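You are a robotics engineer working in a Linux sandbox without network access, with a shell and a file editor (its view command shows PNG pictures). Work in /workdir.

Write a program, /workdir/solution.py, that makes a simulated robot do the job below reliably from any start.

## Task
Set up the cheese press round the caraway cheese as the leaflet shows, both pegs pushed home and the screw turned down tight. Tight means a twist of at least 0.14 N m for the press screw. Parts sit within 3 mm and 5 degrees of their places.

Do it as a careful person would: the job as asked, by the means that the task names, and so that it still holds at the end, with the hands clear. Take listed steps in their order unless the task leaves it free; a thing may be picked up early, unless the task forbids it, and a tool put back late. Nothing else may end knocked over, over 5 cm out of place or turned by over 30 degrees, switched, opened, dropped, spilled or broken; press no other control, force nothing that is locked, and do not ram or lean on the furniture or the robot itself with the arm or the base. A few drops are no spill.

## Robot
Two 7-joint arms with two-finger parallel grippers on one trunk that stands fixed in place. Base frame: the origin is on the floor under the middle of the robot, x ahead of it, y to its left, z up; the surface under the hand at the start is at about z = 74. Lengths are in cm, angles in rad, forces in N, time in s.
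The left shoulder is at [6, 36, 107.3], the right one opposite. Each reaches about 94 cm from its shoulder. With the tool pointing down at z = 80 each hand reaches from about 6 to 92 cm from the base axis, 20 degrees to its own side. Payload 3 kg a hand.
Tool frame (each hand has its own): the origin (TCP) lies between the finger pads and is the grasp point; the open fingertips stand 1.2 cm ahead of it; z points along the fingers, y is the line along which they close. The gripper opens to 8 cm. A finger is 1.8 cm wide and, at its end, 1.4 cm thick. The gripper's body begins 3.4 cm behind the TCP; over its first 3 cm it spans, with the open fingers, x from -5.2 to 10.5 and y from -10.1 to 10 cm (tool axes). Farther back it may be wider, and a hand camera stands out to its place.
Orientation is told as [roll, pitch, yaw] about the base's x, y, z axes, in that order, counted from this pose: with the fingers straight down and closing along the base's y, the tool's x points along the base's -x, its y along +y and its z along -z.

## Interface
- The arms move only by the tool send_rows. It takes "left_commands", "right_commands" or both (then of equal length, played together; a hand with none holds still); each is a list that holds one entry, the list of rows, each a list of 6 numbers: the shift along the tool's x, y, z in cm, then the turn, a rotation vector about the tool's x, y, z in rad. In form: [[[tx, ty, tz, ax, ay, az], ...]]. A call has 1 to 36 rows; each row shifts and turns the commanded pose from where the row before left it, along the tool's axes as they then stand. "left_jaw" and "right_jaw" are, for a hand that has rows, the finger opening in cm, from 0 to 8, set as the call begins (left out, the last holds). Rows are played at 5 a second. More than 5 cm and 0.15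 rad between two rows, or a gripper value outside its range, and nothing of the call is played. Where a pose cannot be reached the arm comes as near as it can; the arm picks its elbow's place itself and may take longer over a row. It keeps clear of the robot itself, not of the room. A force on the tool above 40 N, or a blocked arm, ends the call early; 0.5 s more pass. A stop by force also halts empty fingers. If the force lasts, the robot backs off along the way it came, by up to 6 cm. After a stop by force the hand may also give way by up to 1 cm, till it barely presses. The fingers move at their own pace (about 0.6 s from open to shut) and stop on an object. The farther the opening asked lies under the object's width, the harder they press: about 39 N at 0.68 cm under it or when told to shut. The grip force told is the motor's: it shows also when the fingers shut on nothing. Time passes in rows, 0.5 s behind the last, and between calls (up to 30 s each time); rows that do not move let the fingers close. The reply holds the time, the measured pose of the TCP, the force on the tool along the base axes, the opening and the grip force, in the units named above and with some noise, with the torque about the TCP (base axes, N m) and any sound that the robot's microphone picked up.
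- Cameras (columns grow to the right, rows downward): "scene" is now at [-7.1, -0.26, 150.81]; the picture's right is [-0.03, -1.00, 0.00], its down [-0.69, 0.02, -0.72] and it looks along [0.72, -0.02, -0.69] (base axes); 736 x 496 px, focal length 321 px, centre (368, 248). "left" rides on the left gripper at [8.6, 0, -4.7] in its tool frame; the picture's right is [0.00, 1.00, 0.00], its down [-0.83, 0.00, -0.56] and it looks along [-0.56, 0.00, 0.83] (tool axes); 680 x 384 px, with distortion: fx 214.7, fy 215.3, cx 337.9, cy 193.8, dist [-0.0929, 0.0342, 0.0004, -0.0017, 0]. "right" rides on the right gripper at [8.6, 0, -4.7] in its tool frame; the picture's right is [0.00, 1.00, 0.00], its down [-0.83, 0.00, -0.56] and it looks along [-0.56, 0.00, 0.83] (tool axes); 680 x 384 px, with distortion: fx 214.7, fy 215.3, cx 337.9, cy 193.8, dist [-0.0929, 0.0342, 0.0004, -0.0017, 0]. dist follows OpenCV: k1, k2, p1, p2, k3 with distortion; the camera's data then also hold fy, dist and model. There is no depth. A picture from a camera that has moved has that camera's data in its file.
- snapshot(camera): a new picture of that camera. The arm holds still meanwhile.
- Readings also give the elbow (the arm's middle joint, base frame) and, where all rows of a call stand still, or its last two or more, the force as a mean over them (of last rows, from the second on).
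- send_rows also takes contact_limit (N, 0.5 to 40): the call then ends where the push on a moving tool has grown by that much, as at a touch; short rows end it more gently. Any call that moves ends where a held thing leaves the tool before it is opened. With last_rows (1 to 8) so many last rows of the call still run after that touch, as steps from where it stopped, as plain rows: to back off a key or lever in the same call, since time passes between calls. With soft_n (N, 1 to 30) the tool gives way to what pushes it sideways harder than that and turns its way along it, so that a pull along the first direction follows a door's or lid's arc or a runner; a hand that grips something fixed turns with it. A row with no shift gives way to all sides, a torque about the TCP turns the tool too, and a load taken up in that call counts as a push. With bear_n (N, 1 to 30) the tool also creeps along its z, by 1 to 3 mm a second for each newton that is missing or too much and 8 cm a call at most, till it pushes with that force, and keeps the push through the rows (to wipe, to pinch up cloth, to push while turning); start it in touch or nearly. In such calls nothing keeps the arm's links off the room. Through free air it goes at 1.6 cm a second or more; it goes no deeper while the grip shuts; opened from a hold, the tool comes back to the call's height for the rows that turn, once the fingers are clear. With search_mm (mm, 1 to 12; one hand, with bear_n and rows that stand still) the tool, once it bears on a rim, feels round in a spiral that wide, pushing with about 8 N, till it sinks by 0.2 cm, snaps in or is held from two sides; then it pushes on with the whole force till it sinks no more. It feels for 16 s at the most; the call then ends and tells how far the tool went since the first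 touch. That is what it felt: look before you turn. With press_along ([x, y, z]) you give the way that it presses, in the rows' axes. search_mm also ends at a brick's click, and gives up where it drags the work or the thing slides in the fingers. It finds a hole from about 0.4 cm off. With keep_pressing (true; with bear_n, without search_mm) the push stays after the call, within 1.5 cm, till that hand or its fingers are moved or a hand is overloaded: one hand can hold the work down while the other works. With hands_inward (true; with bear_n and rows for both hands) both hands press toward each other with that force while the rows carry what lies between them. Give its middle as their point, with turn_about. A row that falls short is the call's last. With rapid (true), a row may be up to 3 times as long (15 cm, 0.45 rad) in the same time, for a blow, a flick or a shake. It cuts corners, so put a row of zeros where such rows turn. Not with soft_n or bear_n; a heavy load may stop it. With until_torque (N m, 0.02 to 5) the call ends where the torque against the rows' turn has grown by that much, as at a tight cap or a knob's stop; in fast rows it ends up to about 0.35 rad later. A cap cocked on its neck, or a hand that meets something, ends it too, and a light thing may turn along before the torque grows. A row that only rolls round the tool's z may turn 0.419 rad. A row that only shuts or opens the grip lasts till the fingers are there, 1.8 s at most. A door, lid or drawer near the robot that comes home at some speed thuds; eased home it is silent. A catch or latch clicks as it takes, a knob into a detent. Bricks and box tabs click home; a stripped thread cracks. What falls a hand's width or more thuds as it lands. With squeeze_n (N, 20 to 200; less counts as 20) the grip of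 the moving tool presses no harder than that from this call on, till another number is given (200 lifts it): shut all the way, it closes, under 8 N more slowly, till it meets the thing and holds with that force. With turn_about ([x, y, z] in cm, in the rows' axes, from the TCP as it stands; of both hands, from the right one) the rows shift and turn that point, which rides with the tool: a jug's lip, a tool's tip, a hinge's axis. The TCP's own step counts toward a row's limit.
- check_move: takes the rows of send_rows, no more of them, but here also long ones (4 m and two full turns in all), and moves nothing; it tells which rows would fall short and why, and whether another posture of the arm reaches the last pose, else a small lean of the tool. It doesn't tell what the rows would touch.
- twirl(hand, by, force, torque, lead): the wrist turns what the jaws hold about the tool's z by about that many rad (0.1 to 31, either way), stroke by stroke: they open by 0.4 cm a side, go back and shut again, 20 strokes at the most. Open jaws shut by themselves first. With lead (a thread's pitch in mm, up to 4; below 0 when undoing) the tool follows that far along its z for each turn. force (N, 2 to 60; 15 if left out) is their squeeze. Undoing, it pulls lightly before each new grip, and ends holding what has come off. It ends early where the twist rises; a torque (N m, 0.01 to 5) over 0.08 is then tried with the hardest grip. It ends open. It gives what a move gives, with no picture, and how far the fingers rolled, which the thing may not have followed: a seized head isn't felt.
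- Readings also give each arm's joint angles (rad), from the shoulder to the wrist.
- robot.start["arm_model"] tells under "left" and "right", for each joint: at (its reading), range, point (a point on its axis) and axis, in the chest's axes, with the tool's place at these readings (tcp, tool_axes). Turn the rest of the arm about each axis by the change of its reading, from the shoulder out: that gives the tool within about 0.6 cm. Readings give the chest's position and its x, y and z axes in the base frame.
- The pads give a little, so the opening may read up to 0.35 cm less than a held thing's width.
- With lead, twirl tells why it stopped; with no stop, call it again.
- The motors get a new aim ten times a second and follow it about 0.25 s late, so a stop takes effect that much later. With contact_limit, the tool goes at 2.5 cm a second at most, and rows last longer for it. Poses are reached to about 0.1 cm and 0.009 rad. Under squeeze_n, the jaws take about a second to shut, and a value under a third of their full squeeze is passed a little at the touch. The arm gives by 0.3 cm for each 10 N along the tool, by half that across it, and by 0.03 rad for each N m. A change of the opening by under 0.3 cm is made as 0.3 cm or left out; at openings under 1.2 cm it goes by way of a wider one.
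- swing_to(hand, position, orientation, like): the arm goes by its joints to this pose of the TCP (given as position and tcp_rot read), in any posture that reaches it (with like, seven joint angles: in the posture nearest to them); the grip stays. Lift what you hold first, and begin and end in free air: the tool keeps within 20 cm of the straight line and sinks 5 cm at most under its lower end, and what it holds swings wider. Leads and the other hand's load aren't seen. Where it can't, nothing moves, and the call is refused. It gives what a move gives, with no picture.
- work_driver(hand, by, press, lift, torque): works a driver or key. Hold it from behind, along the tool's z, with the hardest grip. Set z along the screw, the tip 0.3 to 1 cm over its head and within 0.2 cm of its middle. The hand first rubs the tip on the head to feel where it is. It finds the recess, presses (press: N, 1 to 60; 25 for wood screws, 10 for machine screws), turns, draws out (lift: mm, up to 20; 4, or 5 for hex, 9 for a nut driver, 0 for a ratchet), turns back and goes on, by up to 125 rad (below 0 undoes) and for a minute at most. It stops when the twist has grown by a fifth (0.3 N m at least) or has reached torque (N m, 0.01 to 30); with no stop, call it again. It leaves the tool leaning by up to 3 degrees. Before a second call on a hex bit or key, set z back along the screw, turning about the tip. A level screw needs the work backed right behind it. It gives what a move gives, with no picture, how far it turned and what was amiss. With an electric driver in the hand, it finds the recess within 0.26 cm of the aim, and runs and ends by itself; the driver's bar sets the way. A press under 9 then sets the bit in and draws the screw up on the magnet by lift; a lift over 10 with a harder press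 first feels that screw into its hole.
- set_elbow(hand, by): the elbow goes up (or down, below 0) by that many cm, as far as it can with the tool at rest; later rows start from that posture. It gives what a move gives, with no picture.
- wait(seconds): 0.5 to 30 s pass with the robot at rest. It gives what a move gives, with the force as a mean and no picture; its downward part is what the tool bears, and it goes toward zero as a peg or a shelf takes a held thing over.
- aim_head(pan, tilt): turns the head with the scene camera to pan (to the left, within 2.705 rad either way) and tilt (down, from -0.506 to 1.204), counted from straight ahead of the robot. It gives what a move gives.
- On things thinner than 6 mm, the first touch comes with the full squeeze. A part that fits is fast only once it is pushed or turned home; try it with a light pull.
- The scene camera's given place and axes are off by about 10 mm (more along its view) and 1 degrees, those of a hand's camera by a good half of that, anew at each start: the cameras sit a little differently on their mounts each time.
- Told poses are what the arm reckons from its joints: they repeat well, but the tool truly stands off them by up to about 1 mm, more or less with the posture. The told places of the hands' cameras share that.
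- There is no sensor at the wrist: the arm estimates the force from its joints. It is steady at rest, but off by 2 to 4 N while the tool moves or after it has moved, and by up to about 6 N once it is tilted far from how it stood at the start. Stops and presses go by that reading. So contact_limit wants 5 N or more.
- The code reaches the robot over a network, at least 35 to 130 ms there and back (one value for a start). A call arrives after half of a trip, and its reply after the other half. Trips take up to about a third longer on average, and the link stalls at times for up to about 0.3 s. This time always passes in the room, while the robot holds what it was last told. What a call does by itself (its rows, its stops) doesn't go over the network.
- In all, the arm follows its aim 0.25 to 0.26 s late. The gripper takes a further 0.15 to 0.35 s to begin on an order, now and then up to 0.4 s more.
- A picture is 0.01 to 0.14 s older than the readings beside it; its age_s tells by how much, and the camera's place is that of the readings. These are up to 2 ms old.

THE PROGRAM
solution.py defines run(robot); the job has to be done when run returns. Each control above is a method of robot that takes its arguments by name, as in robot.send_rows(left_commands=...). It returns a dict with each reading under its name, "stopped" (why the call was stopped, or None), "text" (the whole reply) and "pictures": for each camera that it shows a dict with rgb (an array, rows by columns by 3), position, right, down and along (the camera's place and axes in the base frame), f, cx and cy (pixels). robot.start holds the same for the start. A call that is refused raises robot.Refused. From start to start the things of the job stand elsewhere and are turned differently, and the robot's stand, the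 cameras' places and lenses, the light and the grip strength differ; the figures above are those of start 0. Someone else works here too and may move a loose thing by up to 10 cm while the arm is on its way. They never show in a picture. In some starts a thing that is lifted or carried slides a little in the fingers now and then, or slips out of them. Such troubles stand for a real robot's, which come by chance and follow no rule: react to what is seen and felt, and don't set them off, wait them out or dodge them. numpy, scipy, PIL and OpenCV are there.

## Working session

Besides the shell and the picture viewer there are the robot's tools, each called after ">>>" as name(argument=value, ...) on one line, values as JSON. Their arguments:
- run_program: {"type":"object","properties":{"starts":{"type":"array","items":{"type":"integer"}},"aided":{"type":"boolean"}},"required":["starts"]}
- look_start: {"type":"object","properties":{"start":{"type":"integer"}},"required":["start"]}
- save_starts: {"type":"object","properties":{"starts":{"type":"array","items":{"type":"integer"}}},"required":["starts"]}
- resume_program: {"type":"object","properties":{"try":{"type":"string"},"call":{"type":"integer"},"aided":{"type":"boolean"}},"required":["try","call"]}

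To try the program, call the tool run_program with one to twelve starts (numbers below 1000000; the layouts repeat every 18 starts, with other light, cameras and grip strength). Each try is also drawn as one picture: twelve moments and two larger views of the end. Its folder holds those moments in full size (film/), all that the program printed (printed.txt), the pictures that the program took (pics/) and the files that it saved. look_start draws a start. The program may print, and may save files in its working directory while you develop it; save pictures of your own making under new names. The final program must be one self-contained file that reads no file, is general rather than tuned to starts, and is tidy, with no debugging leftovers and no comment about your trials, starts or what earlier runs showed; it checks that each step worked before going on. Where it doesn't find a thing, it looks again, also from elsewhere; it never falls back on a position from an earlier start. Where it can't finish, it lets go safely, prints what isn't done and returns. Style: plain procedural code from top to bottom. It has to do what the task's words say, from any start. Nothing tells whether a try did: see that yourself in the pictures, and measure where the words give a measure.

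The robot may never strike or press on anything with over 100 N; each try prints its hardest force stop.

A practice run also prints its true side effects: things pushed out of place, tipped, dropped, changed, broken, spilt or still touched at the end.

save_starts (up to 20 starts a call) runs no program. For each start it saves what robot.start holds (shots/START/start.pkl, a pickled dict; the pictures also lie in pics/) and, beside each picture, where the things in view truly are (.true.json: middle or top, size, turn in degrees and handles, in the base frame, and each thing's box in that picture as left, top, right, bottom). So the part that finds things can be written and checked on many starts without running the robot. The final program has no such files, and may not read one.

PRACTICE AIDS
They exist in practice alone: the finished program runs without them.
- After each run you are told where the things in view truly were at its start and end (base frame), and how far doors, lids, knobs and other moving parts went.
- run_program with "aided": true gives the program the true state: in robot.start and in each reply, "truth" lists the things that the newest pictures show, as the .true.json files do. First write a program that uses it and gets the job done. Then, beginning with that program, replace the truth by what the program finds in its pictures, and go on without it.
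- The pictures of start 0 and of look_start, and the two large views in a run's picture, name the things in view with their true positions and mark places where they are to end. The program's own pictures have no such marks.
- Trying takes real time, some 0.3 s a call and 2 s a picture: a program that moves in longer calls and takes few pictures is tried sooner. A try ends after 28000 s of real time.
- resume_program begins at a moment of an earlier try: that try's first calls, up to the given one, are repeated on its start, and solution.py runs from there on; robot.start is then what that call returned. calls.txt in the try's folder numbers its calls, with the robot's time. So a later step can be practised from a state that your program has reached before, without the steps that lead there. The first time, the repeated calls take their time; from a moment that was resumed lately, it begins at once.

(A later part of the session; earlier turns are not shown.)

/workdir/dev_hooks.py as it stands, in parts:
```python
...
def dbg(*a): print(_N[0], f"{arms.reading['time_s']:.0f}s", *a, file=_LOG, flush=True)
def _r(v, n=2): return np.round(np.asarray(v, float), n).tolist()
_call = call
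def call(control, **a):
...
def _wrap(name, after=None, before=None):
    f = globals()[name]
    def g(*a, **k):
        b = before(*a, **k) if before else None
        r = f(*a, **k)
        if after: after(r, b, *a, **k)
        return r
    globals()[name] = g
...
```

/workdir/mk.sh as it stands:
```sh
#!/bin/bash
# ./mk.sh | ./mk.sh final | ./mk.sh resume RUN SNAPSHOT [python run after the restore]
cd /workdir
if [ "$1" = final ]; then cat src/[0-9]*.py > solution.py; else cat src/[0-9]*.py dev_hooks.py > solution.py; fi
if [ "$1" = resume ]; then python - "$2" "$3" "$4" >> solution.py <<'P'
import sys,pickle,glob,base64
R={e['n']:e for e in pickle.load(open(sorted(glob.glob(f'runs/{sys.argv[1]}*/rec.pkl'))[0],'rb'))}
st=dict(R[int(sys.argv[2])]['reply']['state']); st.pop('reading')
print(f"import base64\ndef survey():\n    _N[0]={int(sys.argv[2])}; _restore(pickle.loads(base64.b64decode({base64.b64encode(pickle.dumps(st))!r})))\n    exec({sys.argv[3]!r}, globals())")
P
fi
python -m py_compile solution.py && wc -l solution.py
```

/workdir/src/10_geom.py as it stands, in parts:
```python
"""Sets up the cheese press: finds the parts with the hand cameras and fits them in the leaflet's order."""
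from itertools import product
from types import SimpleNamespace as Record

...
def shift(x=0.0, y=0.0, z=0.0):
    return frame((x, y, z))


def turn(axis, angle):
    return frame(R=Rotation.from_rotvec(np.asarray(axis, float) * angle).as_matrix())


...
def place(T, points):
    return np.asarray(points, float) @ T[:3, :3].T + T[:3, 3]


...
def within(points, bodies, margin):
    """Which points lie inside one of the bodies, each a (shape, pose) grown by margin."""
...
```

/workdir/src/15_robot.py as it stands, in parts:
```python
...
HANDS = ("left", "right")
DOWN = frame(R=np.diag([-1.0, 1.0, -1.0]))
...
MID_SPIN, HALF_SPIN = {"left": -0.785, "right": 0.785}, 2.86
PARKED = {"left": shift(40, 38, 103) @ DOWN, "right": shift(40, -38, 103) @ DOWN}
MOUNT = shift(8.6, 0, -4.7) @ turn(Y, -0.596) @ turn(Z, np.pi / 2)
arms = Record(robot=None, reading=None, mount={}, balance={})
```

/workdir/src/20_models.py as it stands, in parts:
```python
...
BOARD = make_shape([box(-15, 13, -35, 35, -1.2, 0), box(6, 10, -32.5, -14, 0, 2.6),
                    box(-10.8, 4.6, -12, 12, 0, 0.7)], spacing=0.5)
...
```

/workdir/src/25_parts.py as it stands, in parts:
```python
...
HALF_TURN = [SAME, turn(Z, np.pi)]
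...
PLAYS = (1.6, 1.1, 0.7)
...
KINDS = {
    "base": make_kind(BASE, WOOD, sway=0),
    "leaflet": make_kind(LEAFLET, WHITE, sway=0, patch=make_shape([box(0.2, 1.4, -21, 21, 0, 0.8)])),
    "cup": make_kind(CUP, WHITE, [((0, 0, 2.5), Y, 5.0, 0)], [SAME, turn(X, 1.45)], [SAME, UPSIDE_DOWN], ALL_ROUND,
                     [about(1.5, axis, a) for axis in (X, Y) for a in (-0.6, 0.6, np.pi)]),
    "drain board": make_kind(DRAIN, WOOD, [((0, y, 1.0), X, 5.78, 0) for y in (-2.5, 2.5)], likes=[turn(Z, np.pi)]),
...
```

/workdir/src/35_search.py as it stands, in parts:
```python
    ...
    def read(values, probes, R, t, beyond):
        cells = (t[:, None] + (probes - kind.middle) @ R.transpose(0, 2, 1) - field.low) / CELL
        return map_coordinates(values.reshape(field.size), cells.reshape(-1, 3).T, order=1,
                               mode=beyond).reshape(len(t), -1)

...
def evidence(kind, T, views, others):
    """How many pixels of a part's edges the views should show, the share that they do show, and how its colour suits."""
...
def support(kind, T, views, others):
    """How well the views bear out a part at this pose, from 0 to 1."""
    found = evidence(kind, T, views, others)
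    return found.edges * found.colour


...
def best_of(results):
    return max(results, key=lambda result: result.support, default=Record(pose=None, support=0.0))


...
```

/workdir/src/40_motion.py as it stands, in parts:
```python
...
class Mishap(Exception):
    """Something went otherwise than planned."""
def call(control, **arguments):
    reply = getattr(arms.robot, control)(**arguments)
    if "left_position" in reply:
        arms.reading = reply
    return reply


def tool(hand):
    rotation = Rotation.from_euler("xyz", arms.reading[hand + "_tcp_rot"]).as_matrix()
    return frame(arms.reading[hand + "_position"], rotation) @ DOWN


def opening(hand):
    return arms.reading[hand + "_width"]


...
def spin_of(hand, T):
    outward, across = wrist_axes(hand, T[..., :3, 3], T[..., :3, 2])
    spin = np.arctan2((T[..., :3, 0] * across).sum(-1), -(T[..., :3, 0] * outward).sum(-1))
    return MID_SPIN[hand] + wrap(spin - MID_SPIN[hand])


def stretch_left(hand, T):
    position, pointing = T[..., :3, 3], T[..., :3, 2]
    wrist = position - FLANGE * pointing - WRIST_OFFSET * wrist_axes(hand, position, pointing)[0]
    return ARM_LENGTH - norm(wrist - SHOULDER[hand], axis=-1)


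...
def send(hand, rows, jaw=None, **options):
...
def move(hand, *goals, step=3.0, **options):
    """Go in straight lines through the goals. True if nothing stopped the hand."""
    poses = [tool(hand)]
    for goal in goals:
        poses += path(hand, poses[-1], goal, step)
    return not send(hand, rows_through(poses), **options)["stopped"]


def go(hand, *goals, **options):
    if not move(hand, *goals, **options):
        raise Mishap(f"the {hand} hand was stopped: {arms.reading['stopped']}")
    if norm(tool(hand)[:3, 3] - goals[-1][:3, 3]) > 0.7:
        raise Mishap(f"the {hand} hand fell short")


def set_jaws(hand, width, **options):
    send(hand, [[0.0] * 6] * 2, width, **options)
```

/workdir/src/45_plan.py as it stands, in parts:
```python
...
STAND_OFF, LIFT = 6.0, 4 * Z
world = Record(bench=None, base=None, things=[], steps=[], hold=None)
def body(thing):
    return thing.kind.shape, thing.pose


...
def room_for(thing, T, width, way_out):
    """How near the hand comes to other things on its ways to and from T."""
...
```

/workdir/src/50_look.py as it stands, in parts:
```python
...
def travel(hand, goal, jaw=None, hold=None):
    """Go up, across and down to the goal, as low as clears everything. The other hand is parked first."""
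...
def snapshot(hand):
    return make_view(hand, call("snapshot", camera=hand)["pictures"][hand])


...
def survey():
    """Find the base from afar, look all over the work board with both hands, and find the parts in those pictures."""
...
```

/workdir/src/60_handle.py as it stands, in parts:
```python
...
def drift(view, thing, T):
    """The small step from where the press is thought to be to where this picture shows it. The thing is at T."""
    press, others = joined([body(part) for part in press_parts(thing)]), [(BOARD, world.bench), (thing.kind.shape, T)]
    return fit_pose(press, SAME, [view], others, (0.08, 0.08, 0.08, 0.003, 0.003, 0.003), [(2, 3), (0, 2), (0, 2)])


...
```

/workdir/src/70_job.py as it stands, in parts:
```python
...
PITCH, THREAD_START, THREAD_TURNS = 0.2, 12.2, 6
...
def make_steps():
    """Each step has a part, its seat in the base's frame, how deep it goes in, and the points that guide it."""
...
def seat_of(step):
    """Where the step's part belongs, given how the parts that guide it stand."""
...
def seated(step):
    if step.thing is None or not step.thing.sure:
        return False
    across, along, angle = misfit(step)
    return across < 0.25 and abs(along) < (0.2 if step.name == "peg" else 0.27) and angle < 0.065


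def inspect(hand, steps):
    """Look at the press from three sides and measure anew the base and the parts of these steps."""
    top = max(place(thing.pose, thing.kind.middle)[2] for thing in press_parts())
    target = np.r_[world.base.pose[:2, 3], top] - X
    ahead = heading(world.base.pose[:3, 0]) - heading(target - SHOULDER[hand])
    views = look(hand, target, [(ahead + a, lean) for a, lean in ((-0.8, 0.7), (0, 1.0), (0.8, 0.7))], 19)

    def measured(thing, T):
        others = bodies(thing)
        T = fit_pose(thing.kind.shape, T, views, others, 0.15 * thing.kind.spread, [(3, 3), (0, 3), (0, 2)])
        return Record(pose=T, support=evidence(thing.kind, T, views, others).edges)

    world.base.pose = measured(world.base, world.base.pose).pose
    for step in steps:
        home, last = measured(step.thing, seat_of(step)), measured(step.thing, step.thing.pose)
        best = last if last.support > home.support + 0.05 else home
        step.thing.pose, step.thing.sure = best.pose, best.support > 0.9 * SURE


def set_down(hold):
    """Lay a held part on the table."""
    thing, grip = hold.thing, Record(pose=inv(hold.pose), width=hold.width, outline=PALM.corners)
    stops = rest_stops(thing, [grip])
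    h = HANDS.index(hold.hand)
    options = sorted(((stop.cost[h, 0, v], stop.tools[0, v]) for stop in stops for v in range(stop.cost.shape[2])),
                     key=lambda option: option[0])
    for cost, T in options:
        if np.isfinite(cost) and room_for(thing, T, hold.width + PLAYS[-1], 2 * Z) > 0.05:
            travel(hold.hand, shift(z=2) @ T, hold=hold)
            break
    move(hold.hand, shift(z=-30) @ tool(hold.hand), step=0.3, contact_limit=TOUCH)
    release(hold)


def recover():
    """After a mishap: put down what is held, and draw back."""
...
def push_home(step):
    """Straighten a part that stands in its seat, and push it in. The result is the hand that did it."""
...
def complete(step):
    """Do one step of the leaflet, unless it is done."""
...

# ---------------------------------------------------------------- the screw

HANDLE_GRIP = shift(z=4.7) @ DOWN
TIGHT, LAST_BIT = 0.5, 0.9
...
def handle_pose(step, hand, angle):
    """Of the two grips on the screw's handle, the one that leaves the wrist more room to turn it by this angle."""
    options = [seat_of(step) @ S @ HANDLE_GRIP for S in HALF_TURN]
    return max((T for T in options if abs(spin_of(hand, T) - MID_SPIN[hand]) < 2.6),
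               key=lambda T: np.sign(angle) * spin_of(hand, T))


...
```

```bash
cd /workdir && cat > tr.py <<'E'
import pickle,sys,glob,numpy as np
R=pickle.load(open(sorted(glob.glob(f'runs/{sys.argv[1]}*/rec.pkl'))[0],'rb'))
names=sys.argv[2].split(','); a,b=(int(sys.argv[3]),int(sys.argv[4])) if len(sys.argv)>3 else (0,1e9)
last=None
for e in R:
    if e['control']=='snapshot' and a<=e['n']<=b:
        B=e['reply']['state']['bench']; B=np.round(B[:3,3]*[1,1,0])+[0,0,75.2]
        T=sorted([t for t in e['reply']['truth'] if any(n in t['name'] for n in names)],key=lambda t:(t['name'],-t['centre'][1]))
        s=' | '.join(t['name'].split()[-1][:4]+' %.1f %.1f %.1f %d %d'%(*(t['centre']-B),t['yaw'],t.get('tilt',0)) for t in T)
        if s!=last: print(e['n'],s)
        last=s
E
python tr.py 016 peg,crossbar,base
```

```text
249 base -3.1 0.0 3.0 -90 0 | cros 0.1 0.1 12.7 -90 0 | peg -0.5 8.0 14.0 -95 90 | peg -0.4 -7.9 14.0 -94 90
257 base -3.1 0.0 3.0 -90 0 | cros 0.0 0.0 12.7 -91 0 | peg -0.4 8.0 14.0 -94 90 | peg -0.5 -8.0 14.0 -92 90
265 base -3.1 0.0 3.0 -90 0 | cros 0.0 0.1 12.7 -91 0 | peg -0.5 8.1 14.0 -93 90 | peg -0.5 -7.9 14.0 -94 90
273 base -3.1 0.0 3.0 -90 0 | cros 0.0 -0.1 12.7 -91 0 | peg -0.5 8.0 14.0 -92 90 | peg -0.6 -8.1 14.0 -90 90
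281 base -3.1 0.0 3.0 -90 0 | cros 0.0 0.0 12.7 -91 0 | peg -0.6 8.0 14.0 -92 90 | peg -0.5 -8.0 14.0 -90 90
289 base -3.1 0.0 3.0 -90 0 | cros 0.0 0.0 12.7 -91 0 | peg -0.6 8.1 14.0 -92 90 | peg -0.8 -8.0 14.0 -92 90
297 base -3.1 0.0 3.0 -90 0 | cros 0.0 0.0 12.7 -91 0 | peg -0.6 8.0 14.0 -92 90 | peg -0.8 -8.0 14.0 -92 90
305 base -3.1 0.0 3.0 -90 0 | cros 0.0 0.0 12.7 -91 0 | peg -0.5 8.0 14.0 -92 90 | peg -0.7 -8.1 14.0 -91 90
313 base -3.1 0.0 3.0 -90 0 | cros 0.0 0.0 12.7 -91 0 | peg -0.5 8.0 14.0 -92 90 | peg -0.6 -8.1 14.0 -91 90
321 base -3.1 0.0 3.0 -90 0 | cros 0.0 0.0 12.7 -91 0 | peg -0.6 8.0 14.0 -92 90 | peg -0.5 -8.1 14.0 -91 90
329 base -3.1 0.0 3.0 -90 0 | cros 0.0 -0.1 12.7 -91 0 | peg -0.8 8.0 14.0 -91 94 | peg -0.5 -8.0 14.0 -91 90
337 base -3.1 0.0 3.0 -90 0 | cros 0.0 -0.1 12.7 -91 0 | peg -1.0 8.0 14.0 -89 94 | peg -0.5 -8.0 14.0 -91 90
345 base -3.1 0.0 3.0 -90 0 | cros 0.0 0.0 12.7 -91 0 | peg -1.0 8.0 14.0 -90 94 | peg -0.5 -8.0 14.0 -91 90
426 base -3.1 0.0 3.0 -90 0 | cros 0.1 -0.1 12.7 -90 0 | peg -0.5 8.0 14.0 -90 90 | peg -0.4 -8.1 14.0 -90 90
440 base -3.1 0.0 3.0 -90 0 | cros 0.0 -0.1 12.7 -91 0 | peg -0.5 8.0 14.0 -91 90 | peg -0.9 -8.0 14.0 -92 90
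```

```bash
cd /workdir && sed -n '1p;244,247p;428,440p' runs/016_start12/calls.txt | cut -c1-100; cat > /tmp/exp.py <<'E'
def _t(tag):
    r = call("snapshot", camera="scene") if False else _call("snapshot", camera="scene")
    B = np.round(world.bench[:3, 3] * [1, 1, 0]) + [0, 0, 75.2]
    T = sorted([t for t in r['truth'] if any(n in t['name'] for n in ('peg', 'bar', 'post', 'screw', 'base'))], key=lambda t: (t['name'], -t['centre'][1]))
    dbg(tag, ' | '.join(t['name'].split()[-1][:3] + ' %.1f %.1f %.1f %d %d' % (*(t['centre'] - B), t['yaw'], t.get('tilt', 0)) for t in T))
def _exp():
    step, hand = world.steps[-1], 'left'
    screw = step.thing
    travel(hand, handle_pose(step, hand, 1) @ shift(z=-STAND_OFF), 3)
    aim = drift(snapshot(hand), screw, screw.pose)
    go(hand, aim @ handle_pose(step, hand, 1), step=0.5, contact_limit=10); _t('down')
    set_jaws(hand, 0, squeeze_n=20); _t('shut')
    s0 = spin_of(hand, tool(hand))
    def tq(): return _r([s0 - spin_of(hand, tool(hand)), call('wait', seconds=0.5)[hand + '_wrist_torque'][2], *arms.reading[hand + '_force'], opening(hand)])
    send(hand, [[0, 0, 0, 0, 0, 0.04]] * 10); _t('0.4'); dbg(tq())
    for i in range(7):
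        send(hand, [[0, 0, 0, 0, 0, 0.025]] * 4); _t('step'); dbg(tq())
        if arms.reading[hand + '_wrist_torque'][2] > 0.5: break
    for i in range(4):
        send(hand, [[0, 0, 0, 0, 0, -0.01]] * 3); _t('back'); dbg(tq())
    set_jaws(hand, 3); _t('open'); dbg(tq())
    go(hand, tool(hand) @ shift(z=-STAND_OFF), step=0.5, contact_limit=10)
    raise SystemExit
_exp()
E
./mk.sh resume 016 430 "$(sed 's/raise SystemExit/globals()["complete"]=globals()["tighten"]=globals()["travel"]=lambda *a: None/' /tmp/exp.py)"
```

```text
1 3.0 s send_rows
244 481.1 s send_rows
245 481.2 s snapshot
246 484.9 s send_rows
247 489.5 s send_rows
428 779.7 s snapshot
429 781.7 s send_rows
430 781.9 s snapshot
431 785.4 s send_rows
432 785.5 s snapshot
433 788.8 s send_rows
434 789.6 s send_rows
435 791.2 s send_rows
436 797.5 s send_rows
437 798.6 s wait
438 800.2 s send_rows
439 801.3 s wait
440 801.5 s snapshot
1315 solution.py
```

>>> resume_program(try="016_start12", call=430, aided=true)

```text
start 12: the program ran to its end; ended at 829 s after 46 calls; force stops 0; side effects: none; picture: runs/017_start12/film.png
truly, at the start (base frame, cm): whey cup middle [65.0, -28.0, 76.7], turned -90.0 degrees; drain board middle [56.4, 24.5, 76.6], turned -90.0 degrees; press post middle [73.0, -15.5, 81.7], turned -90.0 degrees; press post middle [73.0, -22.0, 81.7], turned -90.0 degrees; caraway cheese middle [65.0, -18.0, 76.9], turned -90.0 degrees; pressing board middle [73.5, 24.5, 76.6], turned -90.0 degrees; press crossbar middle [66.0, 24.5, 76.9], turned -90.0 degrees; press peg middle [55.5, -16.0, 76.8], turned -90.0 degrees; press peg middle [55.5, -23.0, 76.8], turned -90.0 degrees; press screw middle [73.0, -29.0, 77.8], turned 0.0 degrees; cheese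 press base middle [61.9, 1.0, 78.2], turned -90.0 degrees; dark work board middle [64.0, 1.0, 75.9], turned -90.0 degrees; cheese press leaflet middle [90.3, -9.1, 87.3], turned -92.0 degrees
truly, at the end (base frame, cm): whey cup middle [58.2, 1.0, 78.3], turned -104.0 degrees; drain board middle [64.0, 1.0, 81.0], turned -90.0 degrees; press post middle [65.0, 8.9, 84.3], turned -90.0 degrees; press post middle [64.9, -7.1, 84.3], turned -90.0 degrees; caraway cheese middle [65.0, 1.0, 83.3], turned -91.0 degrees; pressing board middle [64.9, 1.0, 85.6], turned -91.0 degrees; press crossbar middle [64.9, 0.9, 87.9], turned -91.0 degrees; press peg middle [64.2, 9.0, 89.2], turned -89.0 degrees; press peg middle [64.5, -7.1, 89.2], turned -89.0 degrees; press screw middle [64.9, 0.9, 88.8], turned 90.0 degrees; cheese press base middle [61.9, 1.0, 78.2], turned -90.0 degrees; dark work board middle [64.0, 1.0, 75.9], turned -90.0 degrees; cheese press leaflet middle [90.3, -9.1, 87.3], turned -92.0 degrees
```

```bash
cd /workdir && cat runs/017_start12/log.txt | cut -c1-230
```

```text
432 785s  drift [0.0, -0.04, 0.01] [-0.0, 0.001, -0.0]
433 788s down bas -3.1 0.0 3.0 -90 0 | cro 0.1 -0.1 12.7 -90 0 | peg -0.5 8.0 14.0 -90 90 | peg -0.4 -8.1 14.0 -90 90 | pos 0.1 8.0 9.1 -90 0 | pos 0.0 -8.0 9.1 -91 0 | scr 0.1 -0.1 13.7 144 0
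434 790s shut bas -3.1 0.0 3.0 -90 0 | cro 0.1 -0.1 12.7 -91 0 | peg -0.6 7.9 14.0 -90 90 | peg -0.5 -8.1 14.0 -90 90 | pos 0.1 8.0 9.1 -90 0 | pos 0.0 -8.0 9.1 -91 0 | scr 0.0 -0.1 13.7 142 0
435 793s 0.4 bas -3.1 0.0 3.0 -90 0 | cro 0.0 -0.1 12.7 -91 0 | peg -0.6 7.9 14.0 -90 90 | peg -0.5 -8.1 14.0 -90 90 | pos 0.1 8.0 9.1 -91 0 | pos 0.0 -8.1 9.1 -91 0 | scr 0.0 -0.1 13.7 119 0
436 794s [0.4, -0.31, 0.6, 0.7, 1.6, 1.36]
437 796s step bas -3.1 0.0 3.0 -90 0 | cro 0.0 -0.1 12.7 -92 0 | peg -0.5 7.9 14.0 -91 90 | peg -0.6 -8.1 14.0 -90 90 | pos 0.1 7.9 9.1 -91 1 | pos -0.1 -8.1 9.1 -91 1 | scr 0.0 -0.1 13.7 113 0
438 797s [0.5, -0.15, 0.6, 1.3, 1.2, 1.36]
439 798s step bas -3.1 0.0 3.0 -90 0 | cro 0.0 -0.1 12.8 -92 0 | peg -0.4 7.9 14.0 -92 90 | peg -0.7 -8.1 14.0 -91 90 | pos 0.2 7.9 9.1 -91 2 | pos -0.1 -8.1 9.1 -92 2 | scr 0.0 -0.1 13.7 107 0
440 800s [0.6, 0.1, 0.1, 1.5, 2.7, 1.36]
441 801s step bas -3.1 0.0 3.0 -90 0 | cro 0.0 -0.1 12.8 -92 0 | peg -0.4 7.9 14.0 -92 90 | peg -0.8 -8.1 14.0 -91 90 | pos 0.2 7.9 9.1 -91 2 | pos -0.1 -8.1 9.1 -92 2 | scr 0.0 -0.1 13.7 102 0
442 802s [0.7, 0.09, 0.5, 1.6, 2.2, 1.36]
443 804s step bas -3.1 0.0 3.0 -90 0 | cro 0.0 -0.1 12.8 -93 0 | peg -0.3 8.0 14.1 -93 90 | peg -0.8 -8.1 14.0 -92 90 | pos 0.3 7.9 9.1 -91 3 | pos -0.2 -8.0 9.1 -92 2 | scr 0.0 -0.1 13.7 97 0
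444 805s [0.79, 0.05, 0.7, 1.7, 3.0, 1.36]
445 806s step bas -3.1 0.0 3.0 -90 0 | cro 0.0 -0.1 12.8 -93 0 | peg -0.3 8.0 14.1 -93 90 | peg -0.9 -8.1 14.1 -92 90 | pos 0.3 7.9 9.2 -91 3 | pos -0.3 -8.0 9.2 -91 3 | scr 0.0 -0.1 13.7 91 0
446 808s [0.89, 0.06, 0.4, 1.9, 3.1, 1.36]
447 809s step bas -3.1 0.0 3.0 -90 0 | cro 0.0 -0.1 12.8 -94 0 | peg -0.2 8.0 14.1 -94 90 | peg -1.0 -8.1 14.1 -93 90 | pos 0.3 7.9 9.2 -91 3 | pos -0.3 -8.0 9.2 -91 4 | scr 0.0 -0.1 13.8 86 0
448 810s [0.99, 0.4, -0.2, 0.9, 3.5, 1.36]
449 812s step bas -3.1 0.0 3.0 -90 0 | cro 0.0 -0.1 12.8 -94 0 | peg -0.2 8.0 14.1 -94 90 | peg -1.1 -8.0 14.1 -93 90 | pos 0.3 7.9 9.2 -91 3 | pos -0.4 -8.0 9.2 -91 4 | scr 0.0 -0.1 13.8 86 0
450 813s [1.09, 0.48, -0.1, 1.1, 3.5, 1.53]
451 814s back bas -3.1 0.0 3.0 -90 0 | cro -0.1 -0.1 12.8 -94 1 | peg -0.2 8.0 14.1 -93 91 | peg -1.0 -8.1 14.1 -93 91 | pos 0.3 7.9 9.2 -91 3 | pos -0.3 -8.0 9.2 -91 4 | scr -0.1 -0.1 13.8 86 0
452 816s [1.06, 0.22, 0.5, 1.4, 3.8, 1.5]
453 817s back bas -3.1 0.0 3.0 -90 0 | cro -0.1 -0.1 12.8 -94 1 | peg -0.3 8.0 14.1 -93 91 | peg -1.0 -8.1 14.1 -93 91 | pos 0.3 7.9 9.2 -91 3 | pos -0.3 -8.1 9.2 -91 4 | scr -0.1 -0.1 13.8 86 1
454 818s [1.03, 0.0, 0.5, 1.6, 3.9, 1.46]
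455 819s back bas -3.1 0.0 3.0 -90 0 | cro -0.1 -0.1 12.8 -94 1 | peg -0.3 8.0 14.1 -93 91 | peg -1.0 -8.1 14.1 -93 91 | pos 0.3 7.9 9.2 -91 3 | pos -0.4 -8.1 9.2 -91 4 | scr -0.1 -0.1 13.7 86 1
456 820s [1.01, 0.25, 0.5, 1.2, 3.7, 1.39]
457 822s back bas -3.1 0.0 3.0 -90 0 | cro -0.1 -0.1 12.8 -94 1 | peg -0.3 8.0 14.1 -93 91 | peg -1.0 -8.1 14.1 -93 91 | pos 0.3 7.9 9.2 -91 3 | pos -0.3 -8.1 9.2 -91 4 | scr -0.1 -0.1 13.7 87 1
458 823s [0.98, -0.07, 0.2, 0.7, 3.6, 1.36]
459 825s open bas -3.1 0.0 3.0 -90 0 | cro -0.1 -0.1 12.7 -91 0 | peg -0.8 8.0 14.0 -89 90 | peg -0.5 -8.1 14.0 -89 90 | pos 0.0 7.9 9.1 -90 0 | pos -0.1 -8.1 9.1 -90 0 | scr -0.1 -0.1 13.6 90 0
460 826s [0.98, -0.08, 0.0, 0.4, 1.0, 2.96]
461 829s end 113 s real
```

```bash
cd /workdir && cat > /tmp/exp.py <<'E'
def _t():
    r = _call("snapshot", camera="scene")
    B = np.round(world.bench[:3, 3] * [1, 1, 0]) + [0, 0, 75.2]
    T = sorted([t for t in r['truth'] if any(n in t['name'] for n in ('peg', 'bar'))], key=lambda t: (t['name'], -t['centre'][1]))
    return np.array([[*(t['centre'] - B)[:2], t['yaw']] for t in T])
def _exp():
    step, hand = world.steps[-1], 'left'
    screw = step.thing
    travel(hand, handle_pose(step, hand, -1) @ shift(z=-STAND_OFF), 6.2)
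    aim = drift(snapshot(hand), screw, screw.pose)
    go(hand, aim @ handle_pose(step, hand, -1), step=0.5, contact_limit=10)
    for mode, sign in (('press', -1), ('fork', 1), ('slow', -1), ('press', 1), ('fork', -1), ('slow', 1)):
        out = [_t()]; t0 = arms.reading['time_s']
        for k in range(8):
            T = aim @ handle_pose(step, hand, sign)
            back = spin_of(hand, tool(hand)) - spin_of(hand, T)
            if abs(back) > 0.2: send(hand, [[0, 0, 0, 0, 0, back / 9]] * 9)
            go(hand, T, step=0.5)
            if mode == 'fork': set_jaws(hand, 1.8)
            else: set_jaws(hand, 0, squeeze_n=200 if mode == 'press' else 20)
            spin = spin_of(hand, tool(hand))
            stroke = np.clip(9 * sign, max(-np.pi, spin - MID_SPIN[hand] - 2.5), min(np.pi, spin - MID_SPIN[hand] + 2.5))
            if mode == 'press': rows = [[0, 0, 0.25, 0, 0, 0]] * 2 + [[0, 0, 0, 0, 0, stroke / 10]] * 10
            elif mode == 'slow': rows = [[0, 0, 0.1 * sign / 24, 0, 0, stroke / 24]] * 24
            else: rows = [[0, 0, 0, 0, 0, 0.05 * sign]] * 5 + [[0, 0, 0, 0, 0, stroke / 10]] * 10 + [[0, 0, 0, 0, 0, -0.01 * sign]] * 7 + [[0, 0, 0, 0, 0, -0.09 * sign]] * 2
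            send(hand, rows); F = arms.reading[hand + '_force']
            turned = spin - spin_of(hand, tool(hand))
            step.seat = step.seat @ shift(z=-turned * PITCH / (2 * np.pi)) @ turn(Z, -turned)
            screw.pose = seat_of(step)
            set_jaws(hand, 6.2)
            out.append(_t())
        out = np.array(out); d = abs(np.diff(out, axis=0))
        dbg(mode, round(arms.reading['time_s'] - t0), 'walk x', _r(d[:, 1:, 0].sum(0), 1), 'yaw', d[:, 1:, 2].sum(0), 'F', F, 'x', _r(out[:, 1, 0], 1), _r(out[:, 2, 0], 1), 'yaw', out[-1, :, 2])
        if out[-1, 1:, 0].min() < -0.75:
            go(hand, tool(hand) @ shift(z=-STAND_OFF), step=0.5)
            for peg, o in zip(world.steps[7:9], out[-1, 1:]):
                if o[0] < -0.75:
                    peg.thing.pose = seat_of(peg) @ shift(z=-0.45 - o[0]); push_home(peg)
            travel(hand, handle_pose(step, hand, -sign) @ shift(z=-STAND_OFF), 6.2)
            go(hand, aim @ handle_pose(step, hand, -sign), step=0.5, contact_limit=10)
    go(hand, tool(hand) @ shift(z=-STAND_OFF), step=0.5, contact_limit=10)
    globals()["complete"]=globals()["tighten"]=globals()["travel"]=lambda *a: None
_exp()
E
./mk.sh resume 016 430 "$(cat /tmp/exp.py)"
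```

```text
1315 solution.py
```

>>> resume_program(try="016_start12", call=430, aided=true)

```text
start 12: the program ran to its end; ended at 1399 s after 304 calls; force stops 0; side effects: none; picture: runs/018_start12/film.png
truly, at the start (base frame, cm): whey cup middle [65.0, -28.0, 76.7], turned -90.0 degrees; drain board middle [56.4, 24.5, 76.6], turned -90.0 degrees; press post middle [73.0, -15.5, 81.7], turned -90.0 degrees; press post middle [73.0, -22.0, 81.7], turned -90.0 degrees; caraway cheese middle [65.0, -18.0, 76.9], turned -90.0 degrees; pressing board middle [73.5, 24.5, 76.6], turned -90.0 degrees; press crossbar middle [66.0, 24.5, 76.9], turned -90.0 degrees; press peg middle [55.5, -16.0, 76.8], turned -90.0 degrees; press peg middle [55.5, -23.0, 76.8], turned -90.0 degrees; press screw middle [73.0, -29.0, 77.8], turned 0.0 degrees; cheese press base middle [61.9, 1.0, 78.2], turned -90.0 degrees; dark work board middle [64.0, 1.0, 75.9], turned -90.0 degrees; cheese press leaflet middle [90.3, -9.1, 87.3], turned -92.0 degrees
truly, at the end (base frame, cm): whey cup middle [58.2, 1.0, 78.3], turned -103.0 degrees; drain board middle [64.0, 1.0, 81.0], turned -90.0 degrees; press post middle [65.1, 8.9, 84.3], turned -91.0 degrees; press post middle [65.0, -7.1, 84.3], turned -91.0 degrees; caraway cheese middle [65.0, 1.0, 83.3], turned -91.0 degrees; pressing board middle [65.1, 0.9, 85.6], turned -91.0 degrees; press crossbar middle [65.1, 0.9, 87.9], turned -91.0 degrees; press peg middle [64.6, 8.9, 89.2], turned -92.0 degrees; press peg middle [64.4, -7.1, 89.2], turned -93.0 degrees; press screw middle [65.1, 0.9, 88.9], turned 145.0 degrees; cheese press base middle [61.9, 1.0, 78.2], turned -90.0 degrees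; dark work board middle [64.0, 1.0, 75.9], turned -90.0 degrees; cheese press leaflet middle [90.3, -9.1, 87.3], turned -92.0 degrees
```

```bash
cd /workdir && grep -v truth runs/018_start12/log.txt | cut -c1-250
```

```text
432 790s  drift [0.01, -0.08, -0.07] [0.002, 0.003, 0.003]
472 874s press 81 walk x [0.2, 0.4] yaw [2. 3.] F [1.0, 0.1, 9.9] x [-0.5, -0.5, -0.5, -0.6, -0.6, -0.6, -0.5, -0.5, -0.5] [-0.4, -0.4, -0.4, -0.4, -0.4, -0.4, -0.3, -0.2, -0.4] yaw [-90. -92. -87.]
511 969s fork 95 walk x [1.0, 1.1] yaw [7. 9.] F [0.4, 0.4, -0.6] x [-0.5, -0.7, -0.5, -0.4, -0.4, -0.5, -0.6, -0.3, -0.3] [-0.4, -0.6, -0.7, -0.6, -0.6, -0.7, -1.0, -1.3, -1.3] yaw [-91. -93. -96.]
512 973s PLAN peg [('right', 1.2, 1.39, 0)]
515 988s  drift [0.07, -0.05, -0.03] [0.0, -0.002, 0.0]
517 993s  picked 1.26 1.39 [0.02, 0.07, 0.11, -0.0, -0.0, 0.0]
518 995s    stopped: stopped in row 5 (right hand): the force on the tool changed by as much as was asked; the 
518 995s  push short -0.07 [0.07, 0.0, 0.05] [0.0, -0.0, -1.0]
562 1120s slow 104 walk x [0.5, 0.3] yaw [4. 5.] F [-0.6, -0.2, 2.5] x [-0.4, -0.6, -0.7, -0.7, -0.7, -0.6, -0.7, -0.7, -0.7] [-0.3, -0.3, -0.4, -0.3, -0.3, -0.3, -0.3, -0.3, -0.2] yaw [-89. -90. -89.]
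601 1198s press 78 walk x [0.4, 0.3] yaw [2. 6.] F [0.9, -1.9, 7.4] x [-0.7, -0.6, -0.6, -0.5, -0.5, -0.5, -0.6, -0.5, -0.5] [-0.2, -0.3, -0.4, -0.4, -0.4, -0.4, -0.5, -0.5, -0.5] yaw [-90. -92. -89.]
640 1292s fork 94 walk x [0.2, 0.5] yaw [7. 2.] F [0.7, 1.0, 0.3] x [-0.5, -0.6, -0.7, -0.7, -0.7, -0.7, -0.7, -0.7, -0.7] [-0.5, -0.4, -0.3, -0.3, -0.3, -0.2, -0.3, -0.2, -0.2] yaw [-89. -91. -89.]
679 1396s slow 104 walk x [0.7, 1.0] yaw [5. 6.] F [0.9, -0.2, 1.5] x [-0.7, -0.4, -0.4, -0.6, -0.5, -0.5, -0.5, -0.4, -0.4] [-0.2, -0.7, -0.7, -0.7, -0.6, -0.7, -0.5, -0.6, -0.6] yaw [-91. -92. -93.]
680 1399s end 976 s real
```

```bash
cd /workdir && python - <<'E'
def sub(f,a,b):
    s=open(f).read(); assert s.count(a)==1,(f,a,s.count(a)); open(f,'w').write(s.replace(a,b))
f='src/70_job.py'
s=open(f).read(); s=s[:s.index('\n\n# ---------------------------------------------------------------- the screw')]
open(f,'w').write(s)
sub(f,'''        home, last = measured(step.thing, seat_of(step)), measured(step.thing, step.thing.pose)
        best = last if last.support > home.support + 0.05 else home
''','''        seat = seat_of(step)
        home = measured(step.thing, seat)
        starts = [step.thing.pose, *(seat @ shift(z=out) for out in np.arange(0.4, step.depth, 0.4))]
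        other = best_of([measured(step.thing, T) for T in starts if home.support < 0.9])
        best = other if other.support > home.support + 0.08 else home
''')
sub(f,'''    for cost, T in options:
        if np.isfinite(cost) and room_for(thing, T, hold.width + PLAYS[-1], 2 * Z) > 0.05:
            travel(hold.hand, shift(z=2) @ T, hold=hold)
            break
''','''    for cost, T in options:
        if np.isfinite(cost) and room_for(thing, T, hold.width + PLAYS[-1], 2 * Z) > 0.05:
            with suppress(Mishap):
                travel(hold.hand, shift(z=2) @ T, hold=hold)
            break
''')
sub('src/10_geom.py','from itertools import product\n','from contextlib import suppress\nfrom itertools import product\n')
sub('src/60_handle.py','''    go(hand, tool(hand) @ shift(z=-STAND_OFF), step=0.5, contact_limit=10)
''','''    move(hand, tool(hand) @ shift(z=-STAND_OFF), step=0.5, contact_limit=10)
''')
sub('src/40_motion.py','''    reply = getattr(arms.robot, control)(**arguments)
''','''    try:
        reply = getattr(arms.robot, control)(**arguments)
    except arms.robot.Refused as refusal:
        raise Mishap(f"{control} was refused: {refusal}") from refusal
''')
sub('src/35_search.py','''    found = evidence(kind, T, views, others)
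    return found.edges * found.colour
''','''    if within(place(T, kind.core), [body for body in others if body[0] is not BOARD], 0).mean() > 0.5:
        return 0.0
    found = evidence(kind, T, views, others)
    return found.edges * found.colour
''')
E
cat > src/80_screw.py <<'E'


# ---------------------------------------------------------------- turning the screw

HANDLE_GRIP, HANDLE_CLEAR, MOST_SPIN = shift(z=4.7) @ DOWN, 6.2, 2.6
LAST_BIT, STOP_TWIST, TIGHT_TWIST = 0.9, 0.45, 0.3


def handle_pose(step, hand, angle):
    """Of the two grips on the screw's handle, the one that leaves the wrist more room to turn it by this angle."""
    options = [seat_of(step) @ S @ HANDLE_GRIP for S in HALF_TURN]
    return max((T for T in options if abs(spin_of(hand, T) - MID_SPIN[hand]) < MOST_SPIN),
               key=lambda T: np.sign(angle) * spin_of(hand, T))


def roll(hand, angle, row, **options):
    count = int(np.ceil(abs(angle) / row))
    return send(hand, [[0, 0, 0, 0, 0, angle / count]] * count, **options)


def stroke(step, hand, angle, firm):
    """Grip the handle and turn it once, by this angle at most. The result is the angle turned and the twist at its end.

    The hand bears down meanwhile: otherwise the posts rock, and that shakes the pegs out."""
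    set_jaws(hand, 0, squeeze_n=200)
    if abs(opening(hand) - 1.3) > 0.4:
        raise Mishap("the fingers did not close on the screw's handle")
    spin, twist_felt = spin_of(hand, tool(hand)), 0.0
    room = spin - MID_SPIN[hand] + np.array([-MOST_SPIN, MOST_SPIN])
    send(hand, [[0, 0, 0.25, 0, 0, 0]] * (4 if firm else 2))
    idle = arms.reading[hand + "_wrist_torque"][2]
    if roll(hand, np.clip(angle, *np.clip(room, -np.pi, np.pi)), 0.02 if firm else 0.35, until_torque=STOP_TWIST)["stopped"]:
        twist_felt = call("wait", seconds=0.5)[hand + "_wrist_torque"][2] - idle
        DBG('stop')
        roll(hand, -0.04 * np.sign(angle), 0.01)
        DBG('back')
    turned = spin - spin_of(hand, tool(hand))
    step.seat = step.seat @ shift(z=-turned * PITCH / (2 * np.pi)) @ turn(Z, -turned)
    step.thing.pose = seat_of(step)
    if firm:
        send(hand, [[0, 0, -0.25, 0, 0, 0]] * 2)
    set_jaws(hand, HANDLE_CLEAR)
    DBG('open')
    return turned, twist_felt


def wind(step, hand, angle, firm):
    """Turn the screw down by this angle, stroke by stroke. True if it came tight on the way."""
    screw, tight = step.thing, False
    travel(hand, handle_pose(step, hand, angle) @ shift(z=-STAND_OFF), HANDLE_CLEAR)
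    aim = drift(snapshot(hand), screw, screw.pose)
    for _ in range(int(abs(angle) / np.pi) + 5):
        T = aim @ handle_pose(step, hand, angle)
        back = spin_of(hand, tool(hand)) - spin_of(hand, T)
        if abs(back) > 0.2:
            roll(hand, back, 0.35)
        go(hand, T, step=0.5, contact_limit=10)
        turned, twist_felt = stroke(step, hand, angle, firm)
        angle, tight = angle - turned, twist_felt > TIGHT_TWIST
        if tight or abs(angle) < 0.1:
            break
    move(hand, tool(hand) @ shift(z=-STAND_OFF), step=0.5, contact_limit=10)
    return tight


def tighten(step):
    """Run the screw down, see to the pegs before the last bit, and tighten it. True if it is tight."""
    pegs = [other for other in world.steps if other.name == "peg"]
    hand = max(HANDS, key=lambda hand: stretch_left(hand, seat_of(step) @ HANDLE_GRIP))
    wind(step, hand, 2 * np.pi * THREAD_TURNS - LAST_BIT, firm=False)
    inspect(hand, [*pegs, step])
    for attempt in range(3):
        for peg in pegs:
            complete(peg)
        tight = wind(step, hand, 3 * np.pi, firm=True)
        inspect(hand, world.steps)
        if attempt == 2 or all(seated(peg) for peg in pegs):
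            break
        wind(step, hand, -LAST_BIT, firm=True)
        inspect(hand, pegs)
    for peg in pegs:
        complete(peg)
    return tight
E
cat > src/90_run.py <<'E'


def run(robot):
    arms.robot, arms.reading = robot, robot.start
    arms.balance = {hand: 1.0 for hand in HANDS}
    arms.mount = {hand: MOUNT for hand in HANDS}
    world.things = [Record(name=name, kind=KINDS[name], pose=None, sure=False, failed=[])
                    for name in ("base", "leaflet", "pressing board", "crossbar", "drain board", "cheese",
                                 "post", "post", "cup", "screw", "peg", "peg")]
    world.base, world.steps, world.bench, world.hold = world.things[0], make_steps(), None, None
    tight = False
    try:
        survey()
        for step in world.steps:
            complete(step)
        tight = tighten(world.steps[-1])
    except Mishap as mishap:
        print(f"Giving up: {mishap}.")
    if world.bench is not None:
        recover()
        for hand in HANDS:
            with suppress(Mishap):
                travel(hand, PARKED[hand])
    undone = [f"{step.name} not in place" for step in world.steps if not seated(step)] + ["screw not tight"] * (not tight)
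    print("Not done: " + ", ".join(undone) + "." if undone else "The press is set up and tight.")
E
cat >> dev_hooks.py <<'E'
def DBG(tag):
    r = _call("snapshot", camera="scene"); _N[0] += 1
    B = np.round(world.bench[:3, 3] * [1, 1, 0]) + [0, 0, 75.2]
    T = sorted([t for t in r.get('truth', []) if any(n in t['name'] for n in ('peg', 'bar', 'post', 'screw'))], key=lambda t: (t['name'], -t['centre'][1]))
    dbg(tag, ' | '.join(t['name'].split()[-1][:3] + ' %.1f %.1f %.1f %d %d' % (*(t['centre'] - B), t['yaw'], t.get('tilt', 0)) for t in T), *[arms.reading['left' + k] for k in ('_force', '_width')], arms.reading['left_wrist_torque'][2])
_wrap('stroke', lambda r, b, s, h, a, firm: (firm or r[1]) and dbg(' stroke', _r([a, *r])))
E
./mk.sh resume 016 430 "
def tighten(step):
    for i in range(5):
        dbg('tight', wind(step, 'left', 3 * np.pi, True)); wind(step, 'left', -LAST_BIT, True)
    return True
"
```

```text
1368 solution.py
```

>>> resume_program(try="016_start12", call=430, aided=true)

```text
start 12: the program ran to its end; ended at 1410 s after 473 calls; force stops 0; side effects: none; picture: runs/019_start12/film.png
truly, at the start (base frame, cm): whey cup middle [65.0, -28.0, 76.7], turned -90.0 degrees; drain board middle [56.4, 24.5, 76.6], turned -90.0 degrees; press post middle [73.0, -15.5, 81.7], turned -90.0 degrees; press post middle [73.0, -22.0, 81.7], turned -90.0 degrees; caraway cheese middle [65.0, -18.0, 76.9], turned -90.0 degrees; pressing board middle [73.5, 24.5, 76.6], turned -90.0 degrees; press crossbar middle [66.0, 24.5, 76.9], turned -90.0 degrees; press peg middle [55.5, -16.0, 76.8], turned -90.0 degrees; press peg middle [55.5, -23.0, 76.8], turned -90.0 degrees; press screw middle [73.0, -29.0, 77.8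], turned 0.0 degrees; cheese press base middle [61.9, 1.0, 78.2], turned -90.0 degrees; dark work board middle [64.0, 1.0, 75.9], turned -90.0 degrees; cheese press leaflet middle [90.3, -9.1, 87.3], turned -92.0 degrees
truly, at the end (base frame, cm): whey cup middle [58.4, 0.9, 78.3], turned -103.0 degrees; drain board middle [64.2, 0.9, 81.0], turned -90.0 degrees; press post middle [65.2, 8.8, 84.3], turned -90.0 degrees; press post middle [65.2, -7.2, 84.3], turned -90.0 degrees; caraway cheese middle [65.2, 0.8, 83.3], turned -91.0 degrees; pressing board middle [65.3, 0.9, 85.6], turned -90.0 degrees; press crossbar middle [65.3, 0.7, 87.9], turned -90.0 degrees; press peg middle [64.3, 8.7, 89.2], turned -88.0 degrees; press peg middle [64.3, -7.2, 89.2], turned -93.0 degrees; press screw middle [65.3, 0.7, 88.9], turned 140.0 degrees
The press is set up and tight.
```

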